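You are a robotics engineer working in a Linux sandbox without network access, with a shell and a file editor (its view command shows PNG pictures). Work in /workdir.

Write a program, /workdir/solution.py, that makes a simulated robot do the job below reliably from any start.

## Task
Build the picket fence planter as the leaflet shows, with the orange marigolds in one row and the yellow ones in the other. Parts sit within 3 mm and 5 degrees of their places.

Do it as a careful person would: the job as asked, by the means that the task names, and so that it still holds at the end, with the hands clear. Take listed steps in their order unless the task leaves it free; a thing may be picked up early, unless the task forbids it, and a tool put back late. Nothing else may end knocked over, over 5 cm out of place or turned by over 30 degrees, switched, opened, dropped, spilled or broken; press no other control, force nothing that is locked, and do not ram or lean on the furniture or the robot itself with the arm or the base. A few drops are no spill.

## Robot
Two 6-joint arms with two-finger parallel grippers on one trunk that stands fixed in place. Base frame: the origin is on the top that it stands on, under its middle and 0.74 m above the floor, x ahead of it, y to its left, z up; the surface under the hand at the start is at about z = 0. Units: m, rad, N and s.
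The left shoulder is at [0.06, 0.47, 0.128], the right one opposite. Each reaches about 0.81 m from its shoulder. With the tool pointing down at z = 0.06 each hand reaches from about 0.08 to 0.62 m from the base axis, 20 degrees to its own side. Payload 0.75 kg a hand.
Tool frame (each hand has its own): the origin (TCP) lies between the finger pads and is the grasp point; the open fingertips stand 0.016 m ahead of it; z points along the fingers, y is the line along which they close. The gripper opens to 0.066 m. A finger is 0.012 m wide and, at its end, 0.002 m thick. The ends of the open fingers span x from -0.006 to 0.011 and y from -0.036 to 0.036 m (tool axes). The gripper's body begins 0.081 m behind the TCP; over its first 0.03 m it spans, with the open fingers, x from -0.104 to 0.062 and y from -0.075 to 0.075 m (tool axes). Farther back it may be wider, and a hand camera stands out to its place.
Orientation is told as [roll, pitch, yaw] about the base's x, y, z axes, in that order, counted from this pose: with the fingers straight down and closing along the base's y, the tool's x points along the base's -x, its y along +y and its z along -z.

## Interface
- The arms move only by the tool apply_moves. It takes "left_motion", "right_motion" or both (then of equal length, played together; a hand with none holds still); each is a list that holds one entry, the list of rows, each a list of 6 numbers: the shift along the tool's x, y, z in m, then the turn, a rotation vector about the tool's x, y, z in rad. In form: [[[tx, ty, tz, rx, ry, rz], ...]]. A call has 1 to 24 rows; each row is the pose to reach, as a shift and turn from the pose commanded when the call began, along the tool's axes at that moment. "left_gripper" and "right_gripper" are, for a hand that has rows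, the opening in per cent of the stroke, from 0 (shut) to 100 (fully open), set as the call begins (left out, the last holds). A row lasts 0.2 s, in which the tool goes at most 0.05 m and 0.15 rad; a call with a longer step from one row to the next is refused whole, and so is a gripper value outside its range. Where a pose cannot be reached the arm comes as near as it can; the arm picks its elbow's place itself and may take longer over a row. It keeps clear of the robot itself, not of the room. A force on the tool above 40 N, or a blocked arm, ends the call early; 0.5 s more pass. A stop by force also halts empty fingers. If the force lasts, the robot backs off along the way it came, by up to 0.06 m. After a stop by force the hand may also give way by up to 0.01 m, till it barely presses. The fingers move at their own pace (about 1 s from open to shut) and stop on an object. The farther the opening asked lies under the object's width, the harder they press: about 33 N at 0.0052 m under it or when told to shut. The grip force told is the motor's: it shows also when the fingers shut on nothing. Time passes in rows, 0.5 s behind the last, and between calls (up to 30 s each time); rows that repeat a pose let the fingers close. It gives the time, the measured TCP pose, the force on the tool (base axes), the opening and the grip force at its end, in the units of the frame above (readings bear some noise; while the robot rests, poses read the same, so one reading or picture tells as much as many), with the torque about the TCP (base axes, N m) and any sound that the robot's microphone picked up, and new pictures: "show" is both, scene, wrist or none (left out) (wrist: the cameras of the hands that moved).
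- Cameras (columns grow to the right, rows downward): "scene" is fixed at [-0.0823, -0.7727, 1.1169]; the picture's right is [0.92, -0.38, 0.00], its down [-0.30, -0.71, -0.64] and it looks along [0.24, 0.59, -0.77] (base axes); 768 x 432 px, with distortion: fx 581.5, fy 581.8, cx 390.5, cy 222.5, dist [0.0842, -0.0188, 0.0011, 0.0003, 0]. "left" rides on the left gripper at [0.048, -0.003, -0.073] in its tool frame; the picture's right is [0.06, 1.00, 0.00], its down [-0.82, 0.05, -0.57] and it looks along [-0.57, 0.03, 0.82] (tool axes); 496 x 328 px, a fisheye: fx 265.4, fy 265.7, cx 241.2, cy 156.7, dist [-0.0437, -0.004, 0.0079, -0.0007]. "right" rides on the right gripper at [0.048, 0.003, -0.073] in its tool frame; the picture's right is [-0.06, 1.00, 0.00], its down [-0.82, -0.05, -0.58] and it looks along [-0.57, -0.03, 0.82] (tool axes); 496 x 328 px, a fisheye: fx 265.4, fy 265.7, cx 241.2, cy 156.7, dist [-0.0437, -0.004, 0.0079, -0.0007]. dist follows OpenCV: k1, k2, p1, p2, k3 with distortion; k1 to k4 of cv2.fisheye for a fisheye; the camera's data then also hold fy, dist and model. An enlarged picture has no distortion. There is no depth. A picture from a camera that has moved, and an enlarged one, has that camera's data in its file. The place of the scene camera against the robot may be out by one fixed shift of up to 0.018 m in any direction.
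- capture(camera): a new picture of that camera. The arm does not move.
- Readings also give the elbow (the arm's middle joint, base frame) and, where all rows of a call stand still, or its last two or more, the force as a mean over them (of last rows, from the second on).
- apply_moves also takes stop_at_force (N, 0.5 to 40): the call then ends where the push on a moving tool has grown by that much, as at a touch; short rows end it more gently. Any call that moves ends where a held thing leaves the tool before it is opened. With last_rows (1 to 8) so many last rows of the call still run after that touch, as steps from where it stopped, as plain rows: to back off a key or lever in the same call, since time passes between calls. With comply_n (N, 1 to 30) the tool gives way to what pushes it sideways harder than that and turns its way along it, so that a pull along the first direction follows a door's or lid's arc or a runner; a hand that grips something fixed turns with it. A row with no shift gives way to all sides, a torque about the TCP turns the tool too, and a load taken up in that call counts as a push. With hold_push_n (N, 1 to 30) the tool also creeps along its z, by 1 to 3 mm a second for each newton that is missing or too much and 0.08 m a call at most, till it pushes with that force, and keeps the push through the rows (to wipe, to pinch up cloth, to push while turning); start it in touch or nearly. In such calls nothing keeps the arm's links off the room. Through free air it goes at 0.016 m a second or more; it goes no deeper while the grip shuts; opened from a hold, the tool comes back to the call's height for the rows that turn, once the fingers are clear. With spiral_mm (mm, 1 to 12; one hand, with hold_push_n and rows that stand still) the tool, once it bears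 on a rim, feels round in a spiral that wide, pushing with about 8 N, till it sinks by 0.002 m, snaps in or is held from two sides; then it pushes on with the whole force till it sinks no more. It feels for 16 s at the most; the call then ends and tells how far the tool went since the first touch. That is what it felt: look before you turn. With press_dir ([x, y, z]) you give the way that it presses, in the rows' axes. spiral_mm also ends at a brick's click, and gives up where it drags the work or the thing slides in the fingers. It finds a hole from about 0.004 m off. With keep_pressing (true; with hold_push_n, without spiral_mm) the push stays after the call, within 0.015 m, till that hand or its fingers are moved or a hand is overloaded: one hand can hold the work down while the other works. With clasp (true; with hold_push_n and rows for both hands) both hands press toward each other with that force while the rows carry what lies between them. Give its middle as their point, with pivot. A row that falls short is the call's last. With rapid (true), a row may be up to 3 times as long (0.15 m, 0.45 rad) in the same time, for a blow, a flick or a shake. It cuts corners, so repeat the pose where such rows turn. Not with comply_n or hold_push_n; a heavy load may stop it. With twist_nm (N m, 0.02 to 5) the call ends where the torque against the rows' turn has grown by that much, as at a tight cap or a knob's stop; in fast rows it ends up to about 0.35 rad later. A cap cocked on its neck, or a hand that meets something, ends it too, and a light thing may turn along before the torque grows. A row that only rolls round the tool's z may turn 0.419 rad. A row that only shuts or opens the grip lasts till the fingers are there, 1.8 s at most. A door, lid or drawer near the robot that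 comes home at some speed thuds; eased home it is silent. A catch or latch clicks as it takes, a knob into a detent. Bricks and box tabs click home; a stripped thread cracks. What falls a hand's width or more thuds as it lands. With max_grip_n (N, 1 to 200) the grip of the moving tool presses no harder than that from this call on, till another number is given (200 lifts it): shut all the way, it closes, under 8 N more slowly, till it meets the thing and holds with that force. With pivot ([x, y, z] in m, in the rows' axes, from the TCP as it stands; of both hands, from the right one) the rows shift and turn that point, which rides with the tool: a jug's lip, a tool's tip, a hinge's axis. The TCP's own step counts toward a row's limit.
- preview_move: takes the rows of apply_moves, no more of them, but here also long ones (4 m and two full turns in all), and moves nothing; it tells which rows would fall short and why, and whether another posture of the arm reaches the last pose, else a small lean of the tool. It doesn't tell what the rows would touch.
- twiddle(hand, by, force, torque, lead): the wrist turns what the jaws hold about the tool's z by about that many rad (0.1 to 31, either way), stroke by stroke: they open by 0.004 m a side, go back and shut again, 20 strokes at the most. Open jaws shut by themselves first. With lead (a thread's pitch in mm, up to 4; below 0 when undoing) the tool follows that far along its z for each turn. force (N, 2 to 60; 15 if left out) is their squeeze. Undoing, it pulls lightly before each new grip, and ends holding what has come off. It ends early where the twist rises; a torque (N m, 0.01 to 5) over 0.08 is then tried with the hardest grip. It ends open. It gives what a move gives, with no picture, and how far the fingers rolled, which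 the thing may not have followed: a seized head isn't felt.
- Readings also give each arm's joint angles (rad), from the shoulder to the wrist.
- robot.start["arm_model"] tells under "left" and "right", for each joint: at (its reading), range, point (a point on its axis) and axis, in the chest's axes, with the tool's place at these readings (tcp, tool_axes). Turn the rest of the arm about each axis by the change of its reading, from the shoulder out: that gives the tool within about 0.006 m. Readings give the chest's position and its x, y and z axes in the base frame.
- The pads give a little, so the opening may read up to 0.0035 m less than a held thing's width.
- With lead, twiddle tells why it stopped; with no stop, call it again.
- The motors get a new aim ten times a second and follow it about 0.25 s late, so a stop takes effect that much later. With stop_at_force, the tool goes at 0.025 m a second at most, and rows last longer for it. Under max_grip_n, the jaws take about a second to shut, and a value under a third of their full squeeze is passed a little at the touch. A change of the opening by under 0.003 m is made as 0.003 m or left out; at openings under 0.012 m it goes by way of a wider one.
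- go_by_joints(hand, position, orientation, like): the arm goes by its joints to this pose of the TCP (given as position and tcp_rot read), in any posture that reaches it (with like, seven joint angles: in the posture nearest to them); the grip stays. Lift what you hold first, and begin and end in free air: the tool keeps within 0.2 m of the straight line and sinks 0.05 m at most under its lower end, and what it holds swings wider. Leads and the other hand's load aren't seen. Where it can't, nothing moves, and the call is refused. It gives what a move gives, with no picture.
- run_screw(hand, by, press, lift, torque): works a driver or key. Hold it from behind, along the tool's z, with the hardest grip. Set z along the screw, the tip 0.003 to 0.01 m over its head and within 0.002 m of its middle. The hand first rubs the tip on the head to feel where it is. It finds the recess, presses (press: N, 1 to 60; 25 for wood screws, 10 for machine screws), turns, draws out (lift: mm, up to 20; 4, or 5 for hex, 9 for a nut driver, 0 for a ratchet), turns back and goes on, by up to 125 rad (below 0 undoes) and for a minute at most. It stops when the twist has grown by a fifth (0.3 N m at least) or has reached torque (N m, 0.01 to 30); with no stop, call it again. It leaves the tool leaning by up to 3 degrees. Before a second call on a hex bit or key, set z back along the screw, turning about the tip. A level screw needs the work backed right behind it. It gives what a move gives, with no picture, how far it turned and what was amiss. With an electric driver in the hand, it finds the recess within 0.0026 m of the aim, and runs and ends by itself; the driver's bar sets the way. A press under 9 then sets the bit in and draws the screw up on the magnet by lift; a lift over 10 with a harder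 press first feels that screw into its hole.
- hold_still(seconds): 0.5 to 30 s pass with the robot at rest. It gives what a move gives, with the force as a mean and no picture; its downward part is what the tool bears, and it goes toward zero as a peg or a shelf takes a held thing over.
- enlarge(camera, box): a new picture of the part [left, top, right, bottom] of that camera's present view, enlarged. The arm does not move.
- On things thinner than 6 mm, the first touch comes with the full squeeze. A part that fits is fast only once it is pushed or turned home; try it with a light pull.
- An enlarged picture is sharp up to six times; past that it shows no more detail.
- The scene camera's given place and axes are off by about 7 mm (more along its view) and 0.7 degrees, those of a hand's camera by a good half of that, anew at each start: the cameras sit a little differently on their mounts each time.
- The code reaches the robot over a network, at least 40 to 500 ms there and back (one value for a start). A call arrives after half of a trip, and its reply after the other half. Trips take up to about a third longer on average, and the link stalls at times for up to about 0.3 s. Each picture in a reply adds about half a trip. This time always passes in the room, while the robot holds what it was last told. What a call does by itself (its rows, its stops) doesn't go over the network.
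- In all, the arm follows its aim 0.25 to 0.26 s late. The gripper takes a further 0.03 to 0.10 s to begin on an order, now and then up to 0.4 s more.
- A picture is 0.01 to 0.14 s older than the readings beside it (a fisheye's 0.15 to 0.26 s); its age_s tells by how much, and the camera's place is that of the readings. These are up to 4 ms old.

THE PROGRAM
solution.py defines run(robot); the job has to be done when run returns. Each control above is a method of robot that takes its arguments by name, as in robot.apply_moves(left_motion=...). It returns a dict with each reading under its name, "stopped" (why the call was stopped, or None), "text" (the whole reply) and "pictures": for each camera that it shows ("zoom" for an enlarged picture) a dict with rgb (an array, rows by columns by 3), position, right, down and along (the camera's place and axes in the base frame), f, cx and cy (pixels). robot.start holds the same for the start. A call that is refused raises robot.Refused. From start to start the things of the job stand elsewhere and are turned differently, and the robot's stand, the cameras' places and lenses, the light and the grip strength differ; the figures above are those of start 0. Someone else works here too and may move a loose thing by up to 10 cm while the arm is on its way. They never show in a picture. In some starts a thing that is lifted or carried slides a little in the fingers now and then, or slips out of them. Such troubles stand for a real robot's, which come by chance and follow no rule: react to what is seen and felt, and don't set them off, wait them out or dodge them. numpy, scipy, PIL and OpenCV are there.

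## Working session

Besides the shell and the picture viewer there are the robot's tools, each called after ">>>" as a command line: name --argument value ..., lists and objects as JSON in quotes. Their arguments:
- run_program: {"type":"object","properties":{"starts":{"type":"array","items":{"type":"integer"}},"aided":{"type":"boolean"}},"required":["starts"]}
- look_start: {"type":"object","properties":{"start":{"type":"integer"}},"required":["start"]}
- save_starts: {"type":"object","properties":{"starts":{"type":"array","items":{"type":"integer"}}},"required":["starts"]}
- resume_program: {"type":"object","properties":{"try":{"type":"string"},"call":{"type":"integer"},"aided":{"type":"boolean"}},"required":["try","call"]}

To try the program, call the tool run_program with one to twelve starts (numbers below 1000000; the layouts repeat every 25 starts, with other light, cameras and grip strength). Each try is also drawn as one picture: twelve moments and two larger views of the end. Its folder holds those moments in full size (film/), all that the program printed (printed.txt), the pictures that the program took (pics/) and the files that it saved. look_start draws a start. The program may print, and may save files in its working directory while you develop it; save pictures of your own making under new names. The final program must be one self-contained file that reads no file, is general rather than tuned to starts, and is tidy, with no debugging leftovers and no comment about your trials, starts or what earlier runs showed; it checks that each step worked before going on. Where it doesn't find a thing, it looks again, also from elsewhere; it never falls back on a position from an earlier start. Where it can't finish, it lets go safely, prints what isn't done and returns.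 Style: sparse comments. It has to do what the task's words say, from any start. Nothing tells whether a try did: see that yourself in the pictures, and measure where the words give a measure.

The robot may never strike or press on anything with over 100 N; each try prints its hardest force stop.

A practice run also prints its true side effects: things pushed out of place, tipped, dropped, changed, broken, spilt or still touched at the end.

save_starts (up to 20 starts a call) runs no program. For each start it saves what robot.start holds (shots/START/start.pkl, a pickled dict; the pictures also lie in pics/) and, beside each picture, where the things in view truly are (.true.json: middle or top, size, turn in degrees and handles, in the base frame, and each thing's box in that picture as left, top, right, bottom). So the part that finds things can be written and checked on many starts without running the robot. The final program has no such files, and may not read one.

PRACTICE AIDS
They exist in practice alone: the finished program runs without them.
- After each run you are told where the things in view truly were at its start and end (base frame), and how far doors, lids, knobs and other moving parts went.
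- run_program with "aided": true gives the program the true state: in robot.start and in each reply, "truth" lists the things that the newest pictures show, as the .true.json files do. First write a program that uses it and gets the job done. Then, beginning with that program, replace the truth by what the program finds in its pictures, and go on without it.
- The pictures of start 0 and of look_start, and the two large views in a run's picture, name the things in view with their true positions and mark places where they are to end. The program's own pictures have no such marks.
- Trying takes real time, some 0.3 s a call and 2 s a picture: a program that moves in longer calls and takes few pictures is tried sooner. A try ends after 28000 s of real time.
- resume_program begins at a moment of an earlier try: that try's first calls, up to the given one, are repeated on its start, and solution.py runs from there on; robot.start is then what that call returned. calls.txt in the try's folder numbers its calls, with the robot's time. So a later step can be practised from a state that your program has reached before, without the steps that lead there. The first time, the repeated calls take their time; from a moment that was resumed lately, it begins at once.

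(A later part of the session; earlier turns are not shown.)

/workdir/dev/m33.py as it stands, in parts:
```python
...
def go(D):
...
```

>>> run_program --starts '[166,167,168,169,170,171,172,173,174,175,176,177]'

```text
start 166: the program ran to its end; ended at 1595 s after 886 calls; force stops 0; side effects: none; picture: runs/039_start166/film.png
truly, at the start (base frame, m): planter base middle [0.384, -0.107, 0.035], turned 97.0 degrees; stem block middle [0.243, -0.123, 0.018], turned -95.0 degrees; long fence panel middle [0.335, 0.193, 0.043], turned -94.0 degrees; long fence panel middle [0.39, 0.189, 0.043], turned -94.0 degrees; short fence panel middle [0.251, -0.376, 0.043], turned -59.0 degrees; short fence panel middle [0.3, -0.348, 0.043], turned -59.0 degrees; plastic marigold middle [0.101, 0.158, 0.011], turned 104.0 degrees; plastic marigold middle [0.5, 0.116, 0.01], turned -21.0 degrees; plastic marigold middle [0.504, 0.17, 0.011], turned -110.0 degrees; plastic marigold middle [0.446, -0.344, 0.01], turned -4.0 degrees; plastic marigold middle [0.108, -0.082, 0.011], turned -48.0 degrees; plastic marigold middle [0.327, -0.53, 0.01], turned -147.0 degrees; flower stand middle [0.295, 0.065, 0.02], turned 0.0 degrees; long panel holder middle [0.362, 0.191, 0.01], turned -94.0 degrees; flower stand middle [0.295, -0.265, 0.02], turned 0.0 degrees; short panel holder middle [0.276, -0.362, 0.01], turned -59.0 degrees
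truly, at the end (base frame, m): planter base middle [0.384, -0.1, 0.035], turned 96.0 degrees; stem block middle [0.383, -0.1, 0.03], turned 96.0 degrees; long fence panel middle [0.343, -0.105, 0.047], turned -84.0 degrees; long fence panel middle [0.426, -0.096, 0.047], turned -84.0 degrees; short fence panel middle [0.374, -0.014, 0.047], turned -174.0 degrees; short fence panel middle [0.394, -0.186, 0.047], turned 6.0 degrees; plastic marigold middle [0.367, -0.09, 0.067], turned 58.0 degrees; plastic marigold middle [0.397, -0.063, 0.082], turned -85.0 degrees; plastic marigold middle [0.371, -0.138, 0.067], turned -148.0 degrees; plastic marigold middle [0.404, -0.159, 0.082], turned 167.0 degrees; plastic marigold middle [0.361, -0.038, 0.067], turned 92.0 degrees; plastic marigold middle [0.404, -0.109, 0.082], turned 115.0 degrees; short panel holder middle [0.28, -0.36, 0.01], turned -59.0 degrees; flower stand middle [0.295, -0.265, 0.02], turned 0.0 degrees; long panel holder middle [0.363, 0.191, 0.01], turned -94.0 degrees
Setback: the long panel does not go in
Setback: the yellow marigold is not where it was

start 167: the program ran to its end; ended at 1612 s after 908 calls; force stops 0; side effects: none; picture: runs/039_start167/film.png
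truly, at the start (base frame, m): planter base middle [0.44, -0.046, 0.035], turned -134.0 degrees; stem block middle [0.273, -0.036, 0.018], turned 84.0 degrees; long fence panel middle [0.434, 0.26, 0.043], turned -60.0 degrees; long fence panel middle [0.483, 0.288, 0.043], turned -60.0 degrees; short fence panel middle [0.372, -0.33, 0.043], turned -90.0 degrees; short fence panel middle [0.428, -0.33, 0.043], turned -90.0 degrees; plastic marigold middle [0.162, -0.073, 0.011], turned -169.0 degrees; plastic marigold middle [0.317, 0.191, 0.011], turned -119.0 degrees; plastic marigold middle [0.328, 0.314, 0.011], turned -86.0 degrees; plastic marigold middle [0.268, -0.31, 0.01], turned -161.0 degrees; plastic marigold middle [0.58, -0.313, 0.011], turned -111.0 degrees; plastic marigold middle [0.177, -0.297, 0.01], turned -141.0 degrees; flower stand middle [0.345, 0.115, 0.02], turned 0.0 degrees; flower stand middle [0.345, -0.215, 0.02], turned 0.0 degrees; short panel holder middle [0.4, -0.33, 0.01], turned -90.0 degrees; long panel holder middle [0.458, 0.274, 0.01], turned -60.0 degrees
truly, at the end (base frame, m): planter base middle [0.441, -0.044, 0.035], turned -134.0 degrees; stem block middle [0.442, -0.044, 0.03], turned 46.0 degrees; long fence panel middle [0.472, -0.073, 0.047], turned -134.0 degrees; long fence panel middle [0.411, -0.014, 0.047], turned -134.0 degrees; short fence panel middle [0.502, 0.019, 0.047], turned -44.0 degrees; short fence panel middle [0.381, -0.106, 0.047], turned 136.0 degrees; plastic marigold middle [0.403, -0.061, 0.067], turned 58.0 degrees; plastic marigold middle [0.412, -0.099, 0.082], turned 46.0 degrees; plastic marigold middle [0.473, 0.01, 0.067], turned -4.0 degrees; plastic marigold middle [0.447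, -0.063, 0.082], turned -46.0 degrees; plastic marigold middle [0.44, -0.024, 0.067], turned 47.0 degrees; plastic marigold middle [0.478, -0.031, 0.082], turned 91.0 degrees; short panel holder middle [0.402, -0.33, 0.01], turned -90.0 degrees; flower stand middle [0.345, -0.215, 0.02], turned 0.0 degrees; long panel holder middle [0.459, 0.274, 0.01], turned -60.0 degrees

start 168: the program ran to its end; ended at 1422 s after 846 calls; force stops 0; side effects: none; picture: runs/039_start168/film.png
truly, at the start (base frame, m): planter base middle [0.436, -0.074, 0.035], turned 174.0 degrees; stem block middle [0.234, -0.038, 0.018], turned -74.0 degrees; long fence panel middle [0.455, 0.261, 0.043], turned -80.0 degrees; long fence panel middle [0.51, 0.271, 0.043], turned -80.0 degrees; short fence panel middle [0.372, -0.33, 0.043], turned -90.0 degrees; short fence panel middle [0.428, -0.33, 0.043], turned -90.0 degrees; plastic marigold middle [0.458, 0.074, 0.011], turned -84.0 degrees; plastic marigold middle [0.179, 0.148, 0.011], turned 36.0 degrees; plastic marigold middle [0.334, 0.282, 0.011], turned -118.0 degrees; plastic marigold middle [0.194, -0.276, 0.01], turned -76.0 degrees; plastic marigold middle [0.462, -0.261, 0.011], turned -90.0 degrees; plastic marigold middle [0.466, -0.455, 0.011], turned -65.0 degrees; flower stand middle [0.345, -0.215, 0.02], turned 0.0 degrees; flower stand middle [0.345, 0.115, 0.02], turned 0.0 degrees; short panel holder middle [0.4, -0.33, 0.01], turned -90.0 degrees; long panel holder middle [0.482, 0.266, 0.01], turned -80.0 degrees
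truly, at the end (base frame, m): planter base middle [0.437, -0.075, 0.035], turned 174.0 degrees; stem block middle [0.437, -0.074, 0.03], turned 174.0 degrees; long fence panel middle [0.433, -0.116, 0.047], turned 174.0 degrees; long fence panel middle [0.441, -0.033, 0.047], turned -6.0 degrees; short fence panel middle [0.524, -0.083, 0.047], turned 84.0 degrees; short fence panel middle [0.351, -0.065, 0.047], turned 84.0 degrees; plastic marigold middle [0.403, -0.055, 0.067], turned -96.0 degrees; plastic marigold middle [0.372, -0.083, 0.082], turned 47.0 degrees; plastic marigold middle [0.499, -0.061, 0.067], turned -6.0 degrees; plastic marigold middle [0.475, -0.095, 0.082], turned 174.0 degrees; plastic marigold middle [0.449, -0.059, 0.067], turned 48.0 degrees; plastic marigold middle [0.425, -0.09, 0.082], turned -141.0 degrees; short panel holder middle [0.4, -0.33, 0.01], turned -90.0 degrees; flower stand middle [0.345, -0.215, 0.02], turned 0.0 degrees; long panel holder middle [0.479, 0.266, 0.01], turned -81.0 degrees

start 169: the program ran to its end; ended at 1541 s after 890 calls; force stops 0; side effects: none; picture: runs/039_start169/film.png
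truly, at the start (base frame, m): planter base middle [0.408, -0.088, 0.035], turned 144.0 degrees; stem block middle [0.149, -0.165, 0.018], turned -136.0 degrees; long fence panel middle [0.322, 0.228, 0.043], turned -89.0 degrees; long fence panel middle [0.378, 0.229, 0.043], turned -89.0 degrees; short fence panel middle [0.242, -0.405, 0.043], turned -82.0 degrees; short fence panel middle [0.298, -0.398, 0.043], turned -82.0 degrees; plastic marigold middle [0.536, 0.211, 0.012], turned 86.0 degrees; plastic marigold middle [0.177, -0.034, 0.01], turned 80.0 degrees; plastic marigold middle [0.239, 0.159, 0.011], turned 163.0 degrees; plastic marigold middle [0.468, -0.264, 0.01], turned 10.0 degrees; plastic marigold middle [0.445, -0.449, 0.011], turned -34.0 degrees; plastic marigold middle [0.394, -0.288, 0.01], turned 0.0 degrees; flower stand middle [0.295, 0.065, 0.02], turned 0.0 degrees; long panel holder middle [0.35, 0.229, 0.01], turned -89.0 degrees; flower stand middle [0.279, -0.281, 0.02], turned 0.0 degrees; short panel holder middle [0.27, -0.401, 0.01], turned -82.0 degrees
truly, at the end (base frame, m): planter base middle [0.409, -0.09, 0.035], turned 144.0 degrees; stem block middle [0.409, -0.089, 0.03], turned 144.0 degrees; long fence panel middle [0.385, -0.124, 0.047], turned -36.0 degrees; long fence panel middle [0.434, -0.056, 0.047], turned -36.0 degrees; short fence panel middle [0.481, -0.141, 0.047], turned 54.0 degrees; short fence panel middle [0.34, -0.039, 0.047], turned 54.0 degrees; plastic marigold middle [0.428, -0.124, 0.067], turned 38.0 degrees; plastic marigold middle [0.391, -0.055, 0.082], turned -36.0 degrees; plastic marigold middle [0.351, -0.067, 0.067], turned 90.0 degrees; plastic marigold middle [0.473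, -0.113, 0.082], turned -126.0 degrees; plastic marigold middle [0.388, -0.093, 0.067], turned 160.0 degrees; plastic marigold middle [0.428, -0.08, 0.082], turned -20.0 degrees; short panel holder middle [0.274, -0.401, 0.01], turned -83.0 degrees; flower stand middle [0.279, -0.281, 0.02], turned 0.0 degrees; long panel holder middle [0.351, 0.229, 0.01], turned -90.0 degrees

start 170: the program ran to its end; ended at 1407 s after 848 calls; force stops 0; side effects: none; picture: runs/039_start170/film.png
truly, at the start (base frame, m): planter base middle [0.282, -0.049, 0.035], turned -94.0 degrees; stem block middle [0.175, -0.05, 0.018], turned -90.0 degrees; long fence panel middle [0.332, 0.277, 0.043], turned -77.0 degrees; long fence panel middle [0.386, 0.29, 0.043], turned -77.0 degrees; short fence panel middle [0.372, -0.326, 0.043], turned -69.0 degrees; short fence panel middle [0.424, -0.306, 0.043], turned -69.0 degrees; plastic marigold middle [0.229, 0.293, 0.011], turned -1.0 degrees; plastic marigold middle [0.176, 0.269, 0.01], turned 32.0 degrees; plastic marigold middle [0.055, 0.205, 0.012], turned 77.0 degrees; plastic marigold middle [0.097, -0.27, 0.01], turned 48.0 degrees; plastic marigold middle [0.036, -0.115, 0.011], turned 71.0 degrees; plastic marigold middle [0.399, -0.145, 0.01], turned -1.0 degrees; flower stand middle [0.207, -0.239, 0.02], turned 5.0 degrees; short panel holder middle [0.398, -0.316, 0.01], turned -69.0 degrees; flower stand middle [0.198, 0.101, 0.02], turned -3.0 degrees; long panel holder middle [0.359, 0.283, 0.01], turned -77.0 degrees
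truly, at the end (base frame, m): planter base middle [0.283, -0.049, 0.035], turned -94.0 degrees; stem block middle [0.283, -0.049, 0.03], turned -94.0 degrees; long fence panel middle [0.325, -0.053, 0.047], turned 86.0 degrees; long fence panel middle [0.241, -0.047, 0.047], turned 86.0 degrees; short fence panel middle [0.289, 0.038, 0.047], turned -4.0 degrees; short fence panel middle [0.277, -0.136, 0.047], turned 176.0 degrees; plastic marigold middle [0.268, 0.013, 0.067], turned -2.0 degrees; plastic marigold middle [0.302, -0.01, 0.082], turned -40.0 degrees; plastic marigold middle [0.265, -0.084, 0.067], turned 72.0 degrees; plastic marigold middle [0.3, -0.06, 0.082], turned 118.0 degrees; plastic marigold middle [0.268, -0.034, 0.067], turned 139.0 degrees; plastic marigold middle [0.295, -0.115, 0.082], turned -147.0 degrees; short panel holder middle [0.402, -0.314, 0.01], turned -69.0 degrees; long panel holder middle [0.357, 0.283, 0.01], turned -77.0 degrees; flower stand middle [0.207, -0.239, 0.02], turned 5.0 degrees; stock carton middle [0.62, -0.57, 0.055], turned -93.0 degrees
Setback: the orange marigold does not sit in its place

start 171: the program ran to its end; ended at 1526 s after 864 calls; force stops 0; side effects: none; picture: runs/039_start171/film.png
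truly, at the start (base frame, m): planter base middle [0.406, -0.017, 0.035], turned 178.0 degrees; stem block middle [0.228, -0.029, 0.018], turned -82.0 degrees; long fence panel middle [0.295, 0.325, 0.043], turned -79.0 degrees; long fence panel middle [0.35, 0.336, 0.043], turned -79.0 degrees; short fence panel middle [0.373, -0.307, 0.043], turned -90.0 degrees; short fence panel middle [0.429, -0.307, 0.043], turned -90.0 degrees; plastic marigold middle [0.483, 0.238, 0.011], turned -141.0 degrees; plastic marigold middle [0.267, 0.089, 0.01], turned 110.0 degrees; plastic marigold middle [0.42, 0.142, 0.011], turned -8.0 degrees; plastic marigold middle [0.131, -0.063, 0.011], turned -156.0 degrees; plastic marigold middle [0.454, -0.151, 0.011], turned 43.0 degrees; plastic marigold middle [0.181, -0.278, 0.01], turned 13.0 degrees; flower stand middle [0.295, -0.165, 0.02], turned 0.0 degrees; long panel holder middle [0.323, 0.33, 0.01], turned -79.0 degrees; flower stand middle [0.271, 0.163, 0.02], turned 3.0 degrees; short panel holder middle [0.401, -0.307, 0.01], turned -90.0 degrees
truly, at the end (base frame, m): planter base middle [0.409, -0.019, 0.035], turned 178.0 degrees; stem block middle [0.409, -0.018, 0.03], turned -2.0 degrees; long fence panel middle [0.408, -0.061, 0.047], turned -2.0 degrees; long fence panel middle [0.41, 0.023, 0.047], turned -2.0 degrees; short fence panel middle [0.496, -0.021, 0.047], turned 88.0 degrees; short fence panel middle [0.322, -0.016, 0.047], turned 88.0 degrees; plastic marigold middle [0.348, -0.032, 0.067], turned 88.0 degrees; plastic marigold middle [0.469, -0.003, 0.082], turned -129.0 degrees; plastic marigold middle [0.444, -0.037, 0.067], turned 58.0 degrees; plastic marigold middle [0.425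, -0.001, 0.082], turned -37.0 degrees; plastic marigold middle [0.395, -0.034, 0.067], turned 174.0 degrees; plastic marigold middle [0.369, 0.001, 0.082], turned 91.0 degrees; long panel holder middle [0.323, 0.33, 0.01], turned -79.0 degrees; short panel holder middle [0.4, -0.307, 0.01], turned -91.0 degrees; flower stand middle [0.271, 0.163, 0.02], turned 3.0 degrees; flower stand middle [0.295, -0.165, 0.02], turned 0.0 degrees

start 172: the program ran to its end; ended at 1444 s after 816 calls; force stops 0; side effects: none; picture: runs/039_start172/film.png
truly, at the start (base frame, m): planter base middle [0.359, -0.012, 0.035], turned -100.0 degrees; stem block middle [0.231, 0.001, 0.018], turned -93.0 degrees; long fence panel middle [0.404, 0.318, 0.043], turned -65.0 degrees; long fence panel middle [0.454, 0.342, 0.043], turned -65.0 degrees; short fence panel middle [0.322, -0.28, 0.043], turned -90.0 degrees; short fence panel middle [0.378, -0.28, 0.043], turned -90.0 degrees; plastic marigold middle [0.453, 0.177, 0.012], turned 66.0 degrees; plastic marigold middle [0.268, 0.342, 0.01], turned -162.0 degrees; plastic marigold middle [0.103, 0.229, 0.011], turned -40.0 degrees; plastic marigold middle [0.216, -0.325, 0.011], turned -125.0 degrees; plastic marigold middle [0.11, -0.053, 0.011], turned 109.0 degrees; plastic marigold middle [0.482, -0.288, 0.011], turned -14.0 degrees; flower stand middle [0.295, 0.165, 0.02], turned 0.0 degrees; flower stand middle [0.295, -0.165, 0.02], turned 0.0 degrees; long panel holder middle [0.429, 0.33, 0.01], turned -65.0 degrees; short panel holder middle [0.35, -0.28, 0.01], turned -90.0 degrees
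truly, at the end (base frame, m): planter base middle [0.361, -0.01, 0.035], turned -99.0 degrees; stem block middle [0.361, -0.009, 0.03], turned 81.0 degrees; long fence panel middle [0.402, -0.017, 0.047], turned -100.0 degrees; long fence panel middle [0.32, -0.004, 0.047], turned -99.0 degrees; short fence panel middle [0.375, 0.075, 0.047], turned 171.0 degrees; short fence panel middle [0.347, -0.095, 0.047], turned 171.0 degrees; plastic marigold middle [0.353, 0.057, 0.067], turned 45.0 degrees; plastic marigold middle [0.385, 0.028, 0.082], turned 73.0 degrees; plastic marigold middle [0.348, 0.005, 0.067], turned 82.0 degrees; plastic marigold middle [0.374, -0.025, 0.082], turned 78.0 degrees; plastic marigold middle [0.34, -0.044, 0.067], turned 38.0 degrees; plastic marigold middle [0.369, -0.076, 0.082], turned -164.0 degrees; long panel holder middle [0.429, 0.33, 0.01], turned -65.0 degrees; short panel holder middle [0.352, -0.28, 0.01], turned -90.0 degrees; flower stand middle [0.295, -0.165, 0.02], turned 0.0 degrees; flower stand middle [0.295, 0.165, 0.02], turned 0.0 degrees

start 173: the program ran to its end; ended at 1637 s after 866 calls; force stops 0; side effects: none; picture: runs/039_start173/film.png
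truly, at the start (base frame, m): planter base middle [0.438, -0.046, 0.035], turned 179.0 degrees; stem block middle [0.215, -0.068, 0.018], turned -21.0 degrees; long fence panel middle [0.403, 0.334, 0.043], turned -51.0 degrees; long fence panel middle [0.446, 0.369, 0.043], turned -51.0 degrees; short fence panel middle [0.234, -0.269, 0.043], turned -97.0 degrees; short fence panel middle [0.29, -0.276, 0.043], turned -97.0 degrees; plastic marigold middle [0.279, 0.062, 0.011], turned -60.0 degrees; plastic marigold middle [0.184, 0.274, 0.011], turned -129.0 degrees; plastic marigold middle [0.251, 0.17, 0.051], turned 56.0 degrees; plastic marigold middle [0.442, -0.189, 0.01], turned -172.0 degrees; plastic marigold middle [0.435, -0.258, 0.011], turned -10.0 degrees; plastic marigold middle [0.435, -0.406, 0.011], turned -44.0 degrees; flower stand middle [0.295, -0.165, 0.02], turned 0.0 degrees; flower stand middle [0.306, 0.172, 0.02], turned -3.0 degrees; short panel holder middle [0.262, -0.272, 0.01], turned -97.0 degrees; leaflet middle [0.664, -0.018, 0.133], turned -89.0 degrees
truly, at the end (base frame, m): planter base middle [0.44, -0.045, 0.035], turned 179.0 degrees; stem block middle [0.441, -0.045, 0.03], turned -2.0 degrees; long fence panel middle [0.439, -0.087, 0.047], turned 179.0 degrees; long fence panel middle [0.442, -0.004, 0.047], turned -1.0 degrees; short fence panel middle [0.354, -0.043, 0.047], turned -91.0 degrees; short fence panel middle [0.528, -0.047, 0.047], turned -92.0 degrees; plastic marigold middle [0.503, -0.032, 0.067], turned -18.0 degrees; plastic marigold middle [0.475, -0.064, 0.082], turned -3.0 degrees; plastic marigold middle [0.453, -0.03, 0.067], turned -72.0 degrees; plastic marigold middle [0.375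, -0.06, 0.082], turned 15.0 degrees; plastic marigold middle [0.406, -0.028, 0.067], turned 74.0 degrees; plastic marigold middle [0.431, -0.063, 0.082], turned 177.0 degrees; long panel holder middle [0.425, 0.352, 0.01], turned -51.0 degrees; short panel holder middle [0.265, -0.273, 0.01], turned -97.0 degrees; flower stand middle [0.306, 0.172, 0.02], turned -3.0 degrees; flower stand middle [0.295, -0.165, 0.02], turned 0.0 degrees

start 174: the program ran to its end; ended at 1364 s after 855 calls; force stops 0; side effects: none; picture: runs/039_start174/film.png
truly, at the start (base frame, m): planter base middle [0.329, -0.146, 0.035], turned 134.0 degrees; stem block middle [0.164, -0.139, 0.018], turned -82.0 degrees; long fence panel middle [0.341, 0.184, 0.043], turned -58.0 degrees; long fence panel middle [0.389, 0.214, 0.043], turned -58.0 degrees; short fence panel middle [0.218, -0.419, 0.043], turned -102.0 degrees; short fence panel middle [0.272, -0.431, 0.043], turned -102.0 degrees; plastic marigold middle [0.198, 0.247, 0.011], turned -129.0 degrees; plastic marigold middle [0.381, 0.091, 0.018], turned -36.0 degrees; plastic marigold middle [0.132, 0.118, 0.012], turned 150.0 degrees; plastic marigold middle [0.054, -0.166, 0.011], turned -14.0 degrees; plastic marigold middle [0.481, -0.457, 0.011], turned -108.0 degrees; plastic marigold middle [0.052, -0.263, 0.011], turned 152.0 degrees; leaflet middle [0.565, -0.152, 0.133], turned -87.0 degrees; long panel holder middle [0.365, 0.199, 0.01], turned -58.0 degrees; flower stand middle [0.245, -0.315, 0.02], turned 0.0 degrees; flower stand middle [0.245, 0.015, 0.02], turned 0.0 degrees
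truly, at the end (base frame, m): planter base middle [0.33, -0.147, 0.035], turned 134.0 degrees; stem block middle [0.331, -0.148, 0.03], turned 134.0 degrees; long fence panel middle [0.3, -0.177, 0.047], turned -46.0 degrees; long fence panel middle [0.361, -0.119, 0.047], turned -46.0 degrees; short fence panel middle [0.391, -0.21, 0.047], turned -136.0 degrees; short fence panel middle [0.27, -0.085, 0.047], turned 44.0 degrees; plastic marigold middle [0.343, -0.187, 0.067], turned 89.0 degrees; plastic marigold middle [0.316, -0.107, 0.082], turned 98.0 degrees; plastic marigold middle [0.278, -0.115, 0.067], turned 47.0 degrees; plastic marigold middle [0.355, -0.145, 0.082], turned 147.0 degrees; plastic marigold middle [0.312, -0.151, 0.067], turned 144.0 degrees; plastic marigold middle [0.39, -0.181, 0.082], turned -168.0 degrees; short panel holder middle [0.247, -0.425, 0.01], turned -102.0 degrees; flower stand middle [0.245, -0.315, 0.02], turned 0.0 degrees; long panel holder middle [0.365, 0.199, 0.01], turned -58.0 degrees; stock carton middle [0.62, -0.67, 0.055], turned -93.0 degrees

start 175: the program ran to its end; ended at 1237 s after 796 calls; force stops 0; side effects: none; picture: runs/039_start175/film.png
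truly, at the start (base frame, m): planter base middle [0.284, -0.042, 0.035], turned -86.0 degrees; stem block middle [0.423, -0.112, 0.018], turned -125.0 degrees; long fence panel middle [0.17, 0.284, 0.043], turned -78.0 degrees; long fence panel middle [0.225, 0.295, 0.043], turned -78.0 degrees; short fence panel middle [0.302, -0.362, 0.043], turned -99.0 degrees; short fence panel middle [0.357, -0.371, 0.043], turned -99.0 degrees; plastic marigold middle [0.435, 0.203, 0.012], turned -24.0 degrees; plastic marigold middle [0.333, 0.331, 0.01], turned 48.0 degrees; plastic marigold middle [0.425, -0.005, 0.011], turned 156.0 degrees; plastic marigold middle [0.157, -0.287, 0.011], turned -119.0 degrees; plastic marigold middle [0.103, -0.039, 0.011], turned -169.0 degrees; plastic marigold middle [0.402, -0.249, 0.01], turned 142.0 degrees; flower stand middle [0.245, -0.215, 0.02], turned 0.0 degrees; flower stand middle [0.245, 0.115, 0.02], turned 0.0 degrees; long panel holder middle [0.197, 0.29, 0.01], turned -78.0 degrees; leaflet middle [0.605, -0.053, 0.133], turned -90.0 degrees
truly, at the end (base frame, m): planter base middle [0.285, -0.042, 0.035], turned -86.0 degrees; stem block middle [0.286, -0.043, 0.03], turned 94.0 degrees; long fence panel middle [0.243, -0.046, 0.047], turned -86.0 degrees; long fence panel middle [0.327, -0.039, 0.047], turned -86.0 degrees; short fence panel middle [0.291, -0.129, 0.047], turned -176.0 degrees; short fence panel middle [0.28, 0.045, 0.047], turned 4.0 degrees; plastic marigold middle [0.263, 0.017, 0.067], turned -19.0 degrees; plastic marigold middle [0.302, -0.006, 0.082], turned 24.0 degrees; plastic marigold middle [0.271, -0.083, 0.067], turned 62.0 degrees; plastic marigold middle [0.304, -0.051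, 0.082], turned 102.0 degrees; plastic marigold middle [0.269, -0.03, 0.067], turned 119.0 degrees; plastic marigold middle [0.308, -0.106, 0.082], turned 78.0 degrees; short panel holder middle [0.333, -0.366, 0.01], turned -100.0 degrees; long panel holder middle [0.199, 0.29, 0.01], turned -78.0 degrees; flower stand middle [0.245, -0.215, 0.02], turned 0.0 degrees; stock carton middle [0.62, -0.57, 0.055], turned -93.0 degrees

start 176: the program ran to its end; ended at 1754 s after 874 calls; force stops 0; side effects: none; picture: runs/039_start176/film.png
truly, at the start (base frame, m): planter base middle [0.454, -0.055, 0.035], turned 44.0 degrees; stem block middle [0.233, -0.079, 0.018], turned -15.0 degrees; long fence panel middle [0.47, 0.277, 0.043], turned -66.0 degrees; long fence panel middle [0.521, 0.299, 0.043], turned -66.0 degrees; short fence panel middle [0.354, -0.359, 0.043], turned -98.0 degrees; short fence panel middle [0.409, -0.366, 0.043], turned -98.0 degrees; plastic marigold middle [0.12, 0.051, 0.011], turned 158.0 degrees; plastic marigold middle [0.251, 0.038, 0.01], turned 67.0 degrees; plastic marigold middle [0.471, 0.111, 0.033], turned -98.0 degrees; plastic marigold middle [0.507, -0.231, 0.01], turned -163.0 degrees; plastic marigold middle [0.516, -0.285, 0.011], turned 23.0 degrees; plastic marigold middle [0.159, -0.212, 0.011], turned 57.0 degrees; flower stand middle [0.345, 0.115, 0.02], turned 0.0 degrees; flower stand middle [0.345, -0.215, 0.02], turned 0.0 degrees; long panel holder middle [0.495, 0.288, 0.01], turned -66.0 degrees; short panel holder middle [0.381, -0.363, 0.01], turned -98.0 degrees
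truly, at the end (base frame, m): planter base middle [0.455, -0.053, 0.035], turned 44.0 degrees; stem block middle [0.454, -0.054, 0.03], turned 43.0 degrees; long fence panel middle [0.484, -0.083, 0.047], turned -136.0 degrees; long fence panel middle [0.426, -0.022, 0.047], turned -136.0 degrees; short fence panel middle [0.392, -0.113, 0.047], turned -46.0 degrees; short fence panel middle [0.518, 0.007, 0.047], turned 134.0 degrees; plastic marigold middle [0.487, -0.001, 0.067], turned -20.0 degrees; plastic marigold middle [0.458, -0.073, 0.082], turned 42.0 degrees; plastic marigold middle [0.417, -0.067, 0.067], turned 35.0 degrees; plastic marigold middle [0.419, -0.112, 0.082], turned 74.0 degrees; plastic marigold middle [0.451, -0.03, 0.067], turned 55.0 degrees; plastic marigold middle [0.496, -0.042, 0.082], turned -150.0 degrees; short panel holder middle [0.383, -0.363, 0.01], turned -98.0 degrees; flower stand middle [0.345, -0.215, 0.02], turned 0.0 degrees; long panel holder middle [0.493, 0.287, 0.01], turned -66.0 degrees

start 177: the program ran to its end; ended at 1437 s after 823 calls; force stops 0; side effects: none; picture: runs/039_start177/film.png
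truly, at the start (base frame, m): planter base middle [0.398, -0.065, 0.035], turned 131.0 degrees; stem block middle [0.09, -0.106, 0.018], turned -166.0 degrees; long fence panel middle [0.322, 0.26, 0.043], turned -90.0 degrees; long fence panel middle [0.378, 0.26, 0.043], turned -90.0 degrees; short fence panel middle [0.34, -0.324, 0.043], turned -89.0 degrees; short fence panel middle [0.396, -0.323, 0.043], turned -89.0 degrees; plastic marigold middle [0.145, 0.214, 0.011], turned -11.0 degrees; plastic marigold middle [0.191, 0.013, 0.01], turned -22.0 degrees; plastic marigold middle [0.478, 0.218, 0.011], turned -71.0 degrees; plastic marigold middle [0.274, -0.145, 0.01], turned 154.0 degrees; plastic marigold middle [0.471, -0.433, 0.011], turned -78.0 degrees; plastic marigold middle [0.527, -0.133, 0.01], turned 152.0 degrees; flower stand middle [0.295, -0.215, 0.02], turned 0.0 degrees; flower stand middle [0.295, 0.115, 0.02], turned 0.0 degrees; short panel holder middle [0.368, -0.324, 0.01], turned -89.0 degrees; long panel holder middle [0.35, 0.26, 0.01], turned -90.0 degrees
truly, at the end (base frame, m): planter base middle [0.4, -0.065, 0.035], turned 131.0 degrees; stem block middle [0.401, -0.065, 0.03], turned 131.0 degrees; long fence panel middle [0.368, -0.093, 0.047], turned -49.0 degrees; long fence panel middle [0.432, -0.038, 0.047], turned -49.0 degrees; short fence panel middle [0.344, 0.001, 0.047], turned 41.0 degrees; short fence panel middle [0.457, -0.13, 0.047], turned 41.0 degrees; plastic marigold middle [0.347, -0.032, 0.067], turned 57.0 degrees; plastic marigold middle [0.391, -0.028, 0.082], turned -95.0 degrees; plastic marigold middle [0.383, -0.067, 0.067], turned 97.0 degrees; plastic marigold middle [0.459, -0.102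, 0.082], turned -103.0 degrees; plastic marigold middle [0.412, -0.103, 0.067], turned 95.0 degrees; plastic marigold middle [0.423, -0.06, 0.082], turned -150.0 degrees; short panel holder middle [0.371, -0.323, 0.01], turned -89.0 degrees; long panel holder middle [0.35, 0.26, 0.01], turned -90.0 degrees; flower stand middle [0.295, -0.215, 0.02], turned 0.0 degrees; stock carton middle [0.67, -0.57, 0.055], turned -93.0 degrees
```

```bash
cd /workdir; cmp solution.py old/solution_039.py && echo same; wc -l solution.py; cat dev/m33.py | head -60; ls runs | tail -14
```

```text
same
2062 solution.py
import numpy as np
# base, block, 2 long, 2 short (x y), base yaw, block yaw, flowers (x y z)
D={
144:("410 -89 410 -89 385 -123 434 -55 481 -140 338 -38",144,-36,"432 -126 67 388 -52 82 352 -66 67 470 -110 82 390 -93 67 429 -80 82"),
145:("282 -49 282 -50 323 -52 240 -46 288 38 275 -136",-95,-94,"267 12 67 302 -17 82 263 -88 67 301 -63 82 264 -38 67 294 -116 82"),
146:("408 -16 408 -16 407 -59 409 25 495 -19 321 -13",178,-2,"444 -35 67 469 -1 82 397 -32 67 369 2 82 347 -30 67 423 4 82"),
147:("359 -11 360 -12 401 -19 318 -5 375 74 345 -98",-100,80,"338 -45 67 374 -26 82 343 4 67 386 22 82 351 51 67 365 -80 82"),
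148:("441 -46 442 -45 441 -87 442 -3 355 -43 529 -48",178,178,"507 -31 67 478 -62 82 457 -30 67 377 -60 82 407 -28 67 427 -61 82"),
149:("326 -176 326 -177 295 -205 356 -147 385 -239 266 -113",134,-46,"337 -216 67 312 -135 82 270 -146 67 385 -210 82 305 -177 67 346 -171 82"),
150:("285 -41 286 -40 243 -44 327 -38 291 -127 280 46",-86,94,"266 24 67 300 2 82 269 -80 67 306 -103 82 269 -26 67 304 -53 82"),
151:("457 -52 458 -52 486 -82 428 -22 394 -112 520 8",44,44,"494 3 67 495 -40 82 456 -32 67 428 -109 82 421 -65 67 460 -71 82"),
152:("399 -65 400 -65 367 -92 432 -37 343 2 456 -130",131,131,"348 -30 67 457 -102 82 376 -67 67 419 -62 82 414 -105 67 387 -23 82"),
153:("404 -49 404 -48 362 -48 447 -49 404 39 405 -135",-90,-91,"390 16 67 422 -109 82 389 -37 67 423 -63 82 384 -83 67 422 -8 82"),
154:("390 -158 389 -157 347 -162 432 -155 383 -71 396 -245",-86,94,"369 -146 67 410 -168 82 365 -95 67 411 -216 82 376 -194 67 405 -121 82"),
155:("300 -54 301 -55 341 -45 259 -64 319 -139 281 31",-77,103,"271 1 67 307 -12 82 295 -97 67 332 -115 82 283 -48 67 322 -65 82"),
}
H=np.array([(62.5,17.5),(12.5,17.5),(-37.5,17.5)]);H=np.vstack([H,-H])
def go(D):
  A=[]
  for s,(p,yb,yk,f) in D.items():
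    P=np.array(p.split(),float).reshape(-1,2);F=np.array(f.split(),float).reshape(-1,3)
    d=P[4]-P[5];y=np.degrees(np.arctan2(d[1],d[0]));w=lambda a:(a-yk+90)%180-90
    y=yk+np.clip(np.mean([w(y),w(yb),0]),-.5,.5);c,n=np.cos(np.radians(y)),np.sin(np.radians(y));R=np.array([[c,-n],[n,c]])
    mid=P[[0,2,3,4,5]].mean(0);L=np.abs((P-mid)@R)-[(0,0),(0,0),(0,42),(0,42),(87,0),(87,0)]
    k=np.clip(mid,P[1]-.5,P[1]+.5)*.5+P[1]*.5
    G=(F[:,:2]-k)@R;i=np.linalg.norm(G[:,None]-H,axis=2).argmin(1);E=G-H[i];e=np.linalg.norm(E,axis=1);o=F[:,2]>75
    print(s,'block/panels max %.1f'%np.linalg.norm(L,axis=1).max(),'rows ok',len(set(i[o]//3))==1 and len(set(i))==6,'orange',e[o].round(1),'yellow',e[~o].round(1),E[e>3].round(1).tolist());A+=list(e[o])
  print(np.mean(A),np.std(A))
if __name__=='__main__': go(D)
038_start164
038_start165
039_start166
039_start167
039_start168
039_start169
039_start170
039_start171
039_start172
039_start173
039_start174
039_start175
039_start176
039_start177
```

```bash
cd /workdir/dev; cat > m39.py <<'E'
from m33 import go
D={
166:("384 -100 383 -100 343 -105 426 -96 374 -14 394 -186",96,96,"367 -90 67 397 -63 82 371 -138 67 404 -159 82 361 -38 67 404 -109 82"),
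167:("441 -44 442 -44 472 -73 411 -14 502 19 381 -106",-134,46,"403 -61 67 412 -99 82 473 10 67 447 -63 82 440 -24 67 478 -31 82"),
168:("437 -75 437 -74 433 -116 441 -33 524 -83 351 -65",174,174,"403 -55 67 372 -83 82 499 -61 67 475 -95 82 449 -59 67 425 -90 82"),
169:("409 -90 409 -89 385 -124 434 -56 481 -141 340 -39",144,144,"428 -124 67 391 -55 82 351 -67 67 473 -113 82 388 -93 67 428 -80 82"),
170:("283 -49 283 -49 325 -53 241 -47 289 38 277 -136",-94,-94,"268 13 67 302 -10 82 265 -84 67 300 -60 82 268 -34 67 295 -115 82"),
171:("409 -19 409 -18 408 -61 410 23 496 -21 322 -16",178,-2,"348 -32 67 469 -3 82 444 -37 67 425 -1 82 395 -34 67 369 1 82"),
172:("361 -10 361 -9 402 -17 320 -4 375 75 347 -95",-99,81,"353 57 67 385 28 82 348 5 67 374 -25 82 340 -44 67 369 -76 82"),
173:("440 -45 441 -45 439 -87 442 -4 354 -43 528 -47",179,-2,"503 -32 67 475 -64 82 453 -30 67 375 -60 82 406 -28 67 431 -63 82"),
174:("330 -147 331 -148 300 -177 361 -119 391 -210 270 -85",134,134,"343 -187 67 316 -107 82 278 -115 67 355 -145 82 312 -151 67 390 -181 82"),
175:("285 -42 286 -43 243 -46 327 -39 291 -129 280 45",-86,94,"263 17 67 302 -6 82 271 -83 67 304 -51 82 269 -30 67 308 -106 82"),
176:("455 -53 454 -54 484 -83 426 -22 392 -113 518 7",44,43,"487 -1 67 458 -73 82 417 -67 67 419 -112 82 451 -30 67 496 -42 82"),
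177:("400 -65 401 -65 368 -93 432 -38 344 1 457 -130",131,131,"347 -32 67 391 -28 82 383 -67 67 459 -102 82 412 -103 67 423 -60 82"),
}
go(D)
E
python m39.py; cd ../runs; for d in 039_*; do echo "== $d"; cat $d/printed.txt | head -20; done; ls 039_start170
```

```text
166 block/panels max 1.2 rows ok True orange [2.1 3.7 2.6] yellow [2.5 1.7 2.7] [[1.7, 3.2]]
167 block/panels max 0.7 rows ok True orange [2.2 2.4 3.1] yellow [2.4 3.3 2.5] [[-2.1, -2.6], [-3.1, 0.3]]
168 block/panels max 0.7 rows ok True orange [2.4 2.5 2.2] yellow [2.5 3.1 2.5] [[2.3, -2.1]]
169 block/panels max 1.3 rows ok True orange [2.7 3.1 2.9] yellow [2.  2.6 3.2] [[-3.0, -0.7], [2.5, -2.0]]
170 block/panels max 0.7 rows ok True orange [3.2 2.9 2.5] yellow [2.3 2.5 2.2] [[-2.9, -1.3]]
171 block/panels max 0.8 rows ok True orange [3.  2.9 3.1] yellow [2.6 1.9 1.6] [[-3.0, -0.3], [-3.1, 0.4]]
172 block/panels max 1.2 rows ok True orange [3.1 2.4 2.4] yellow [1.9 2.5 2.3] [[3.1, -0.3]]
173 block/panels max 0.8 rows ok True orange [2.9 3.  3.2] yellow [2.9 2.2 2.6] [[-2.9, 0.9], [3.2, -0.7]]
174 block/panels max 0.7 rows ok True orange [2.1 3.  3.3] yellow [1.2 3.3 2.5] [[-2.3, -2.4], [-2.3, -1.9], [-2.5, -2.0]]
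175 block/panels max 1.1 rows ok True orange [2.3 3.  2.2] yellow [1.8 1.7 2.1] [[3.0, -0.2]]
176 block/panels max 1.6 rows ok True orange [2.2 3.2 2.9] yellow [3.  2.  2.5] [[-2.4, -1.8], [-3.2, -0.5]]
177 block/panels max 0.8 rows ok True orange [3.2 4.3 3.1] yellow [2.8 3.7 1.8] [[-3.2, 0.6], [-2.4, -2.8], [-3.6, -2.3], [1.7, -2.6]]
2.8092916609805467 0.4812805999258976
== 039_start166
Setback: the long panel does not go in
Setback: the yellow marigold is not where it was
== 039_start167
== 039_start168
== 039_start169
== 039_start170
Setback: the orange marigold does not sit in its place
== 039_start171
== 039_start172
== 039_start173
== 039_start174
== 039_start175
== 039_start176
== 039_start177
calls.txt
film
film.png
pics
printed.txt
solution.py
```

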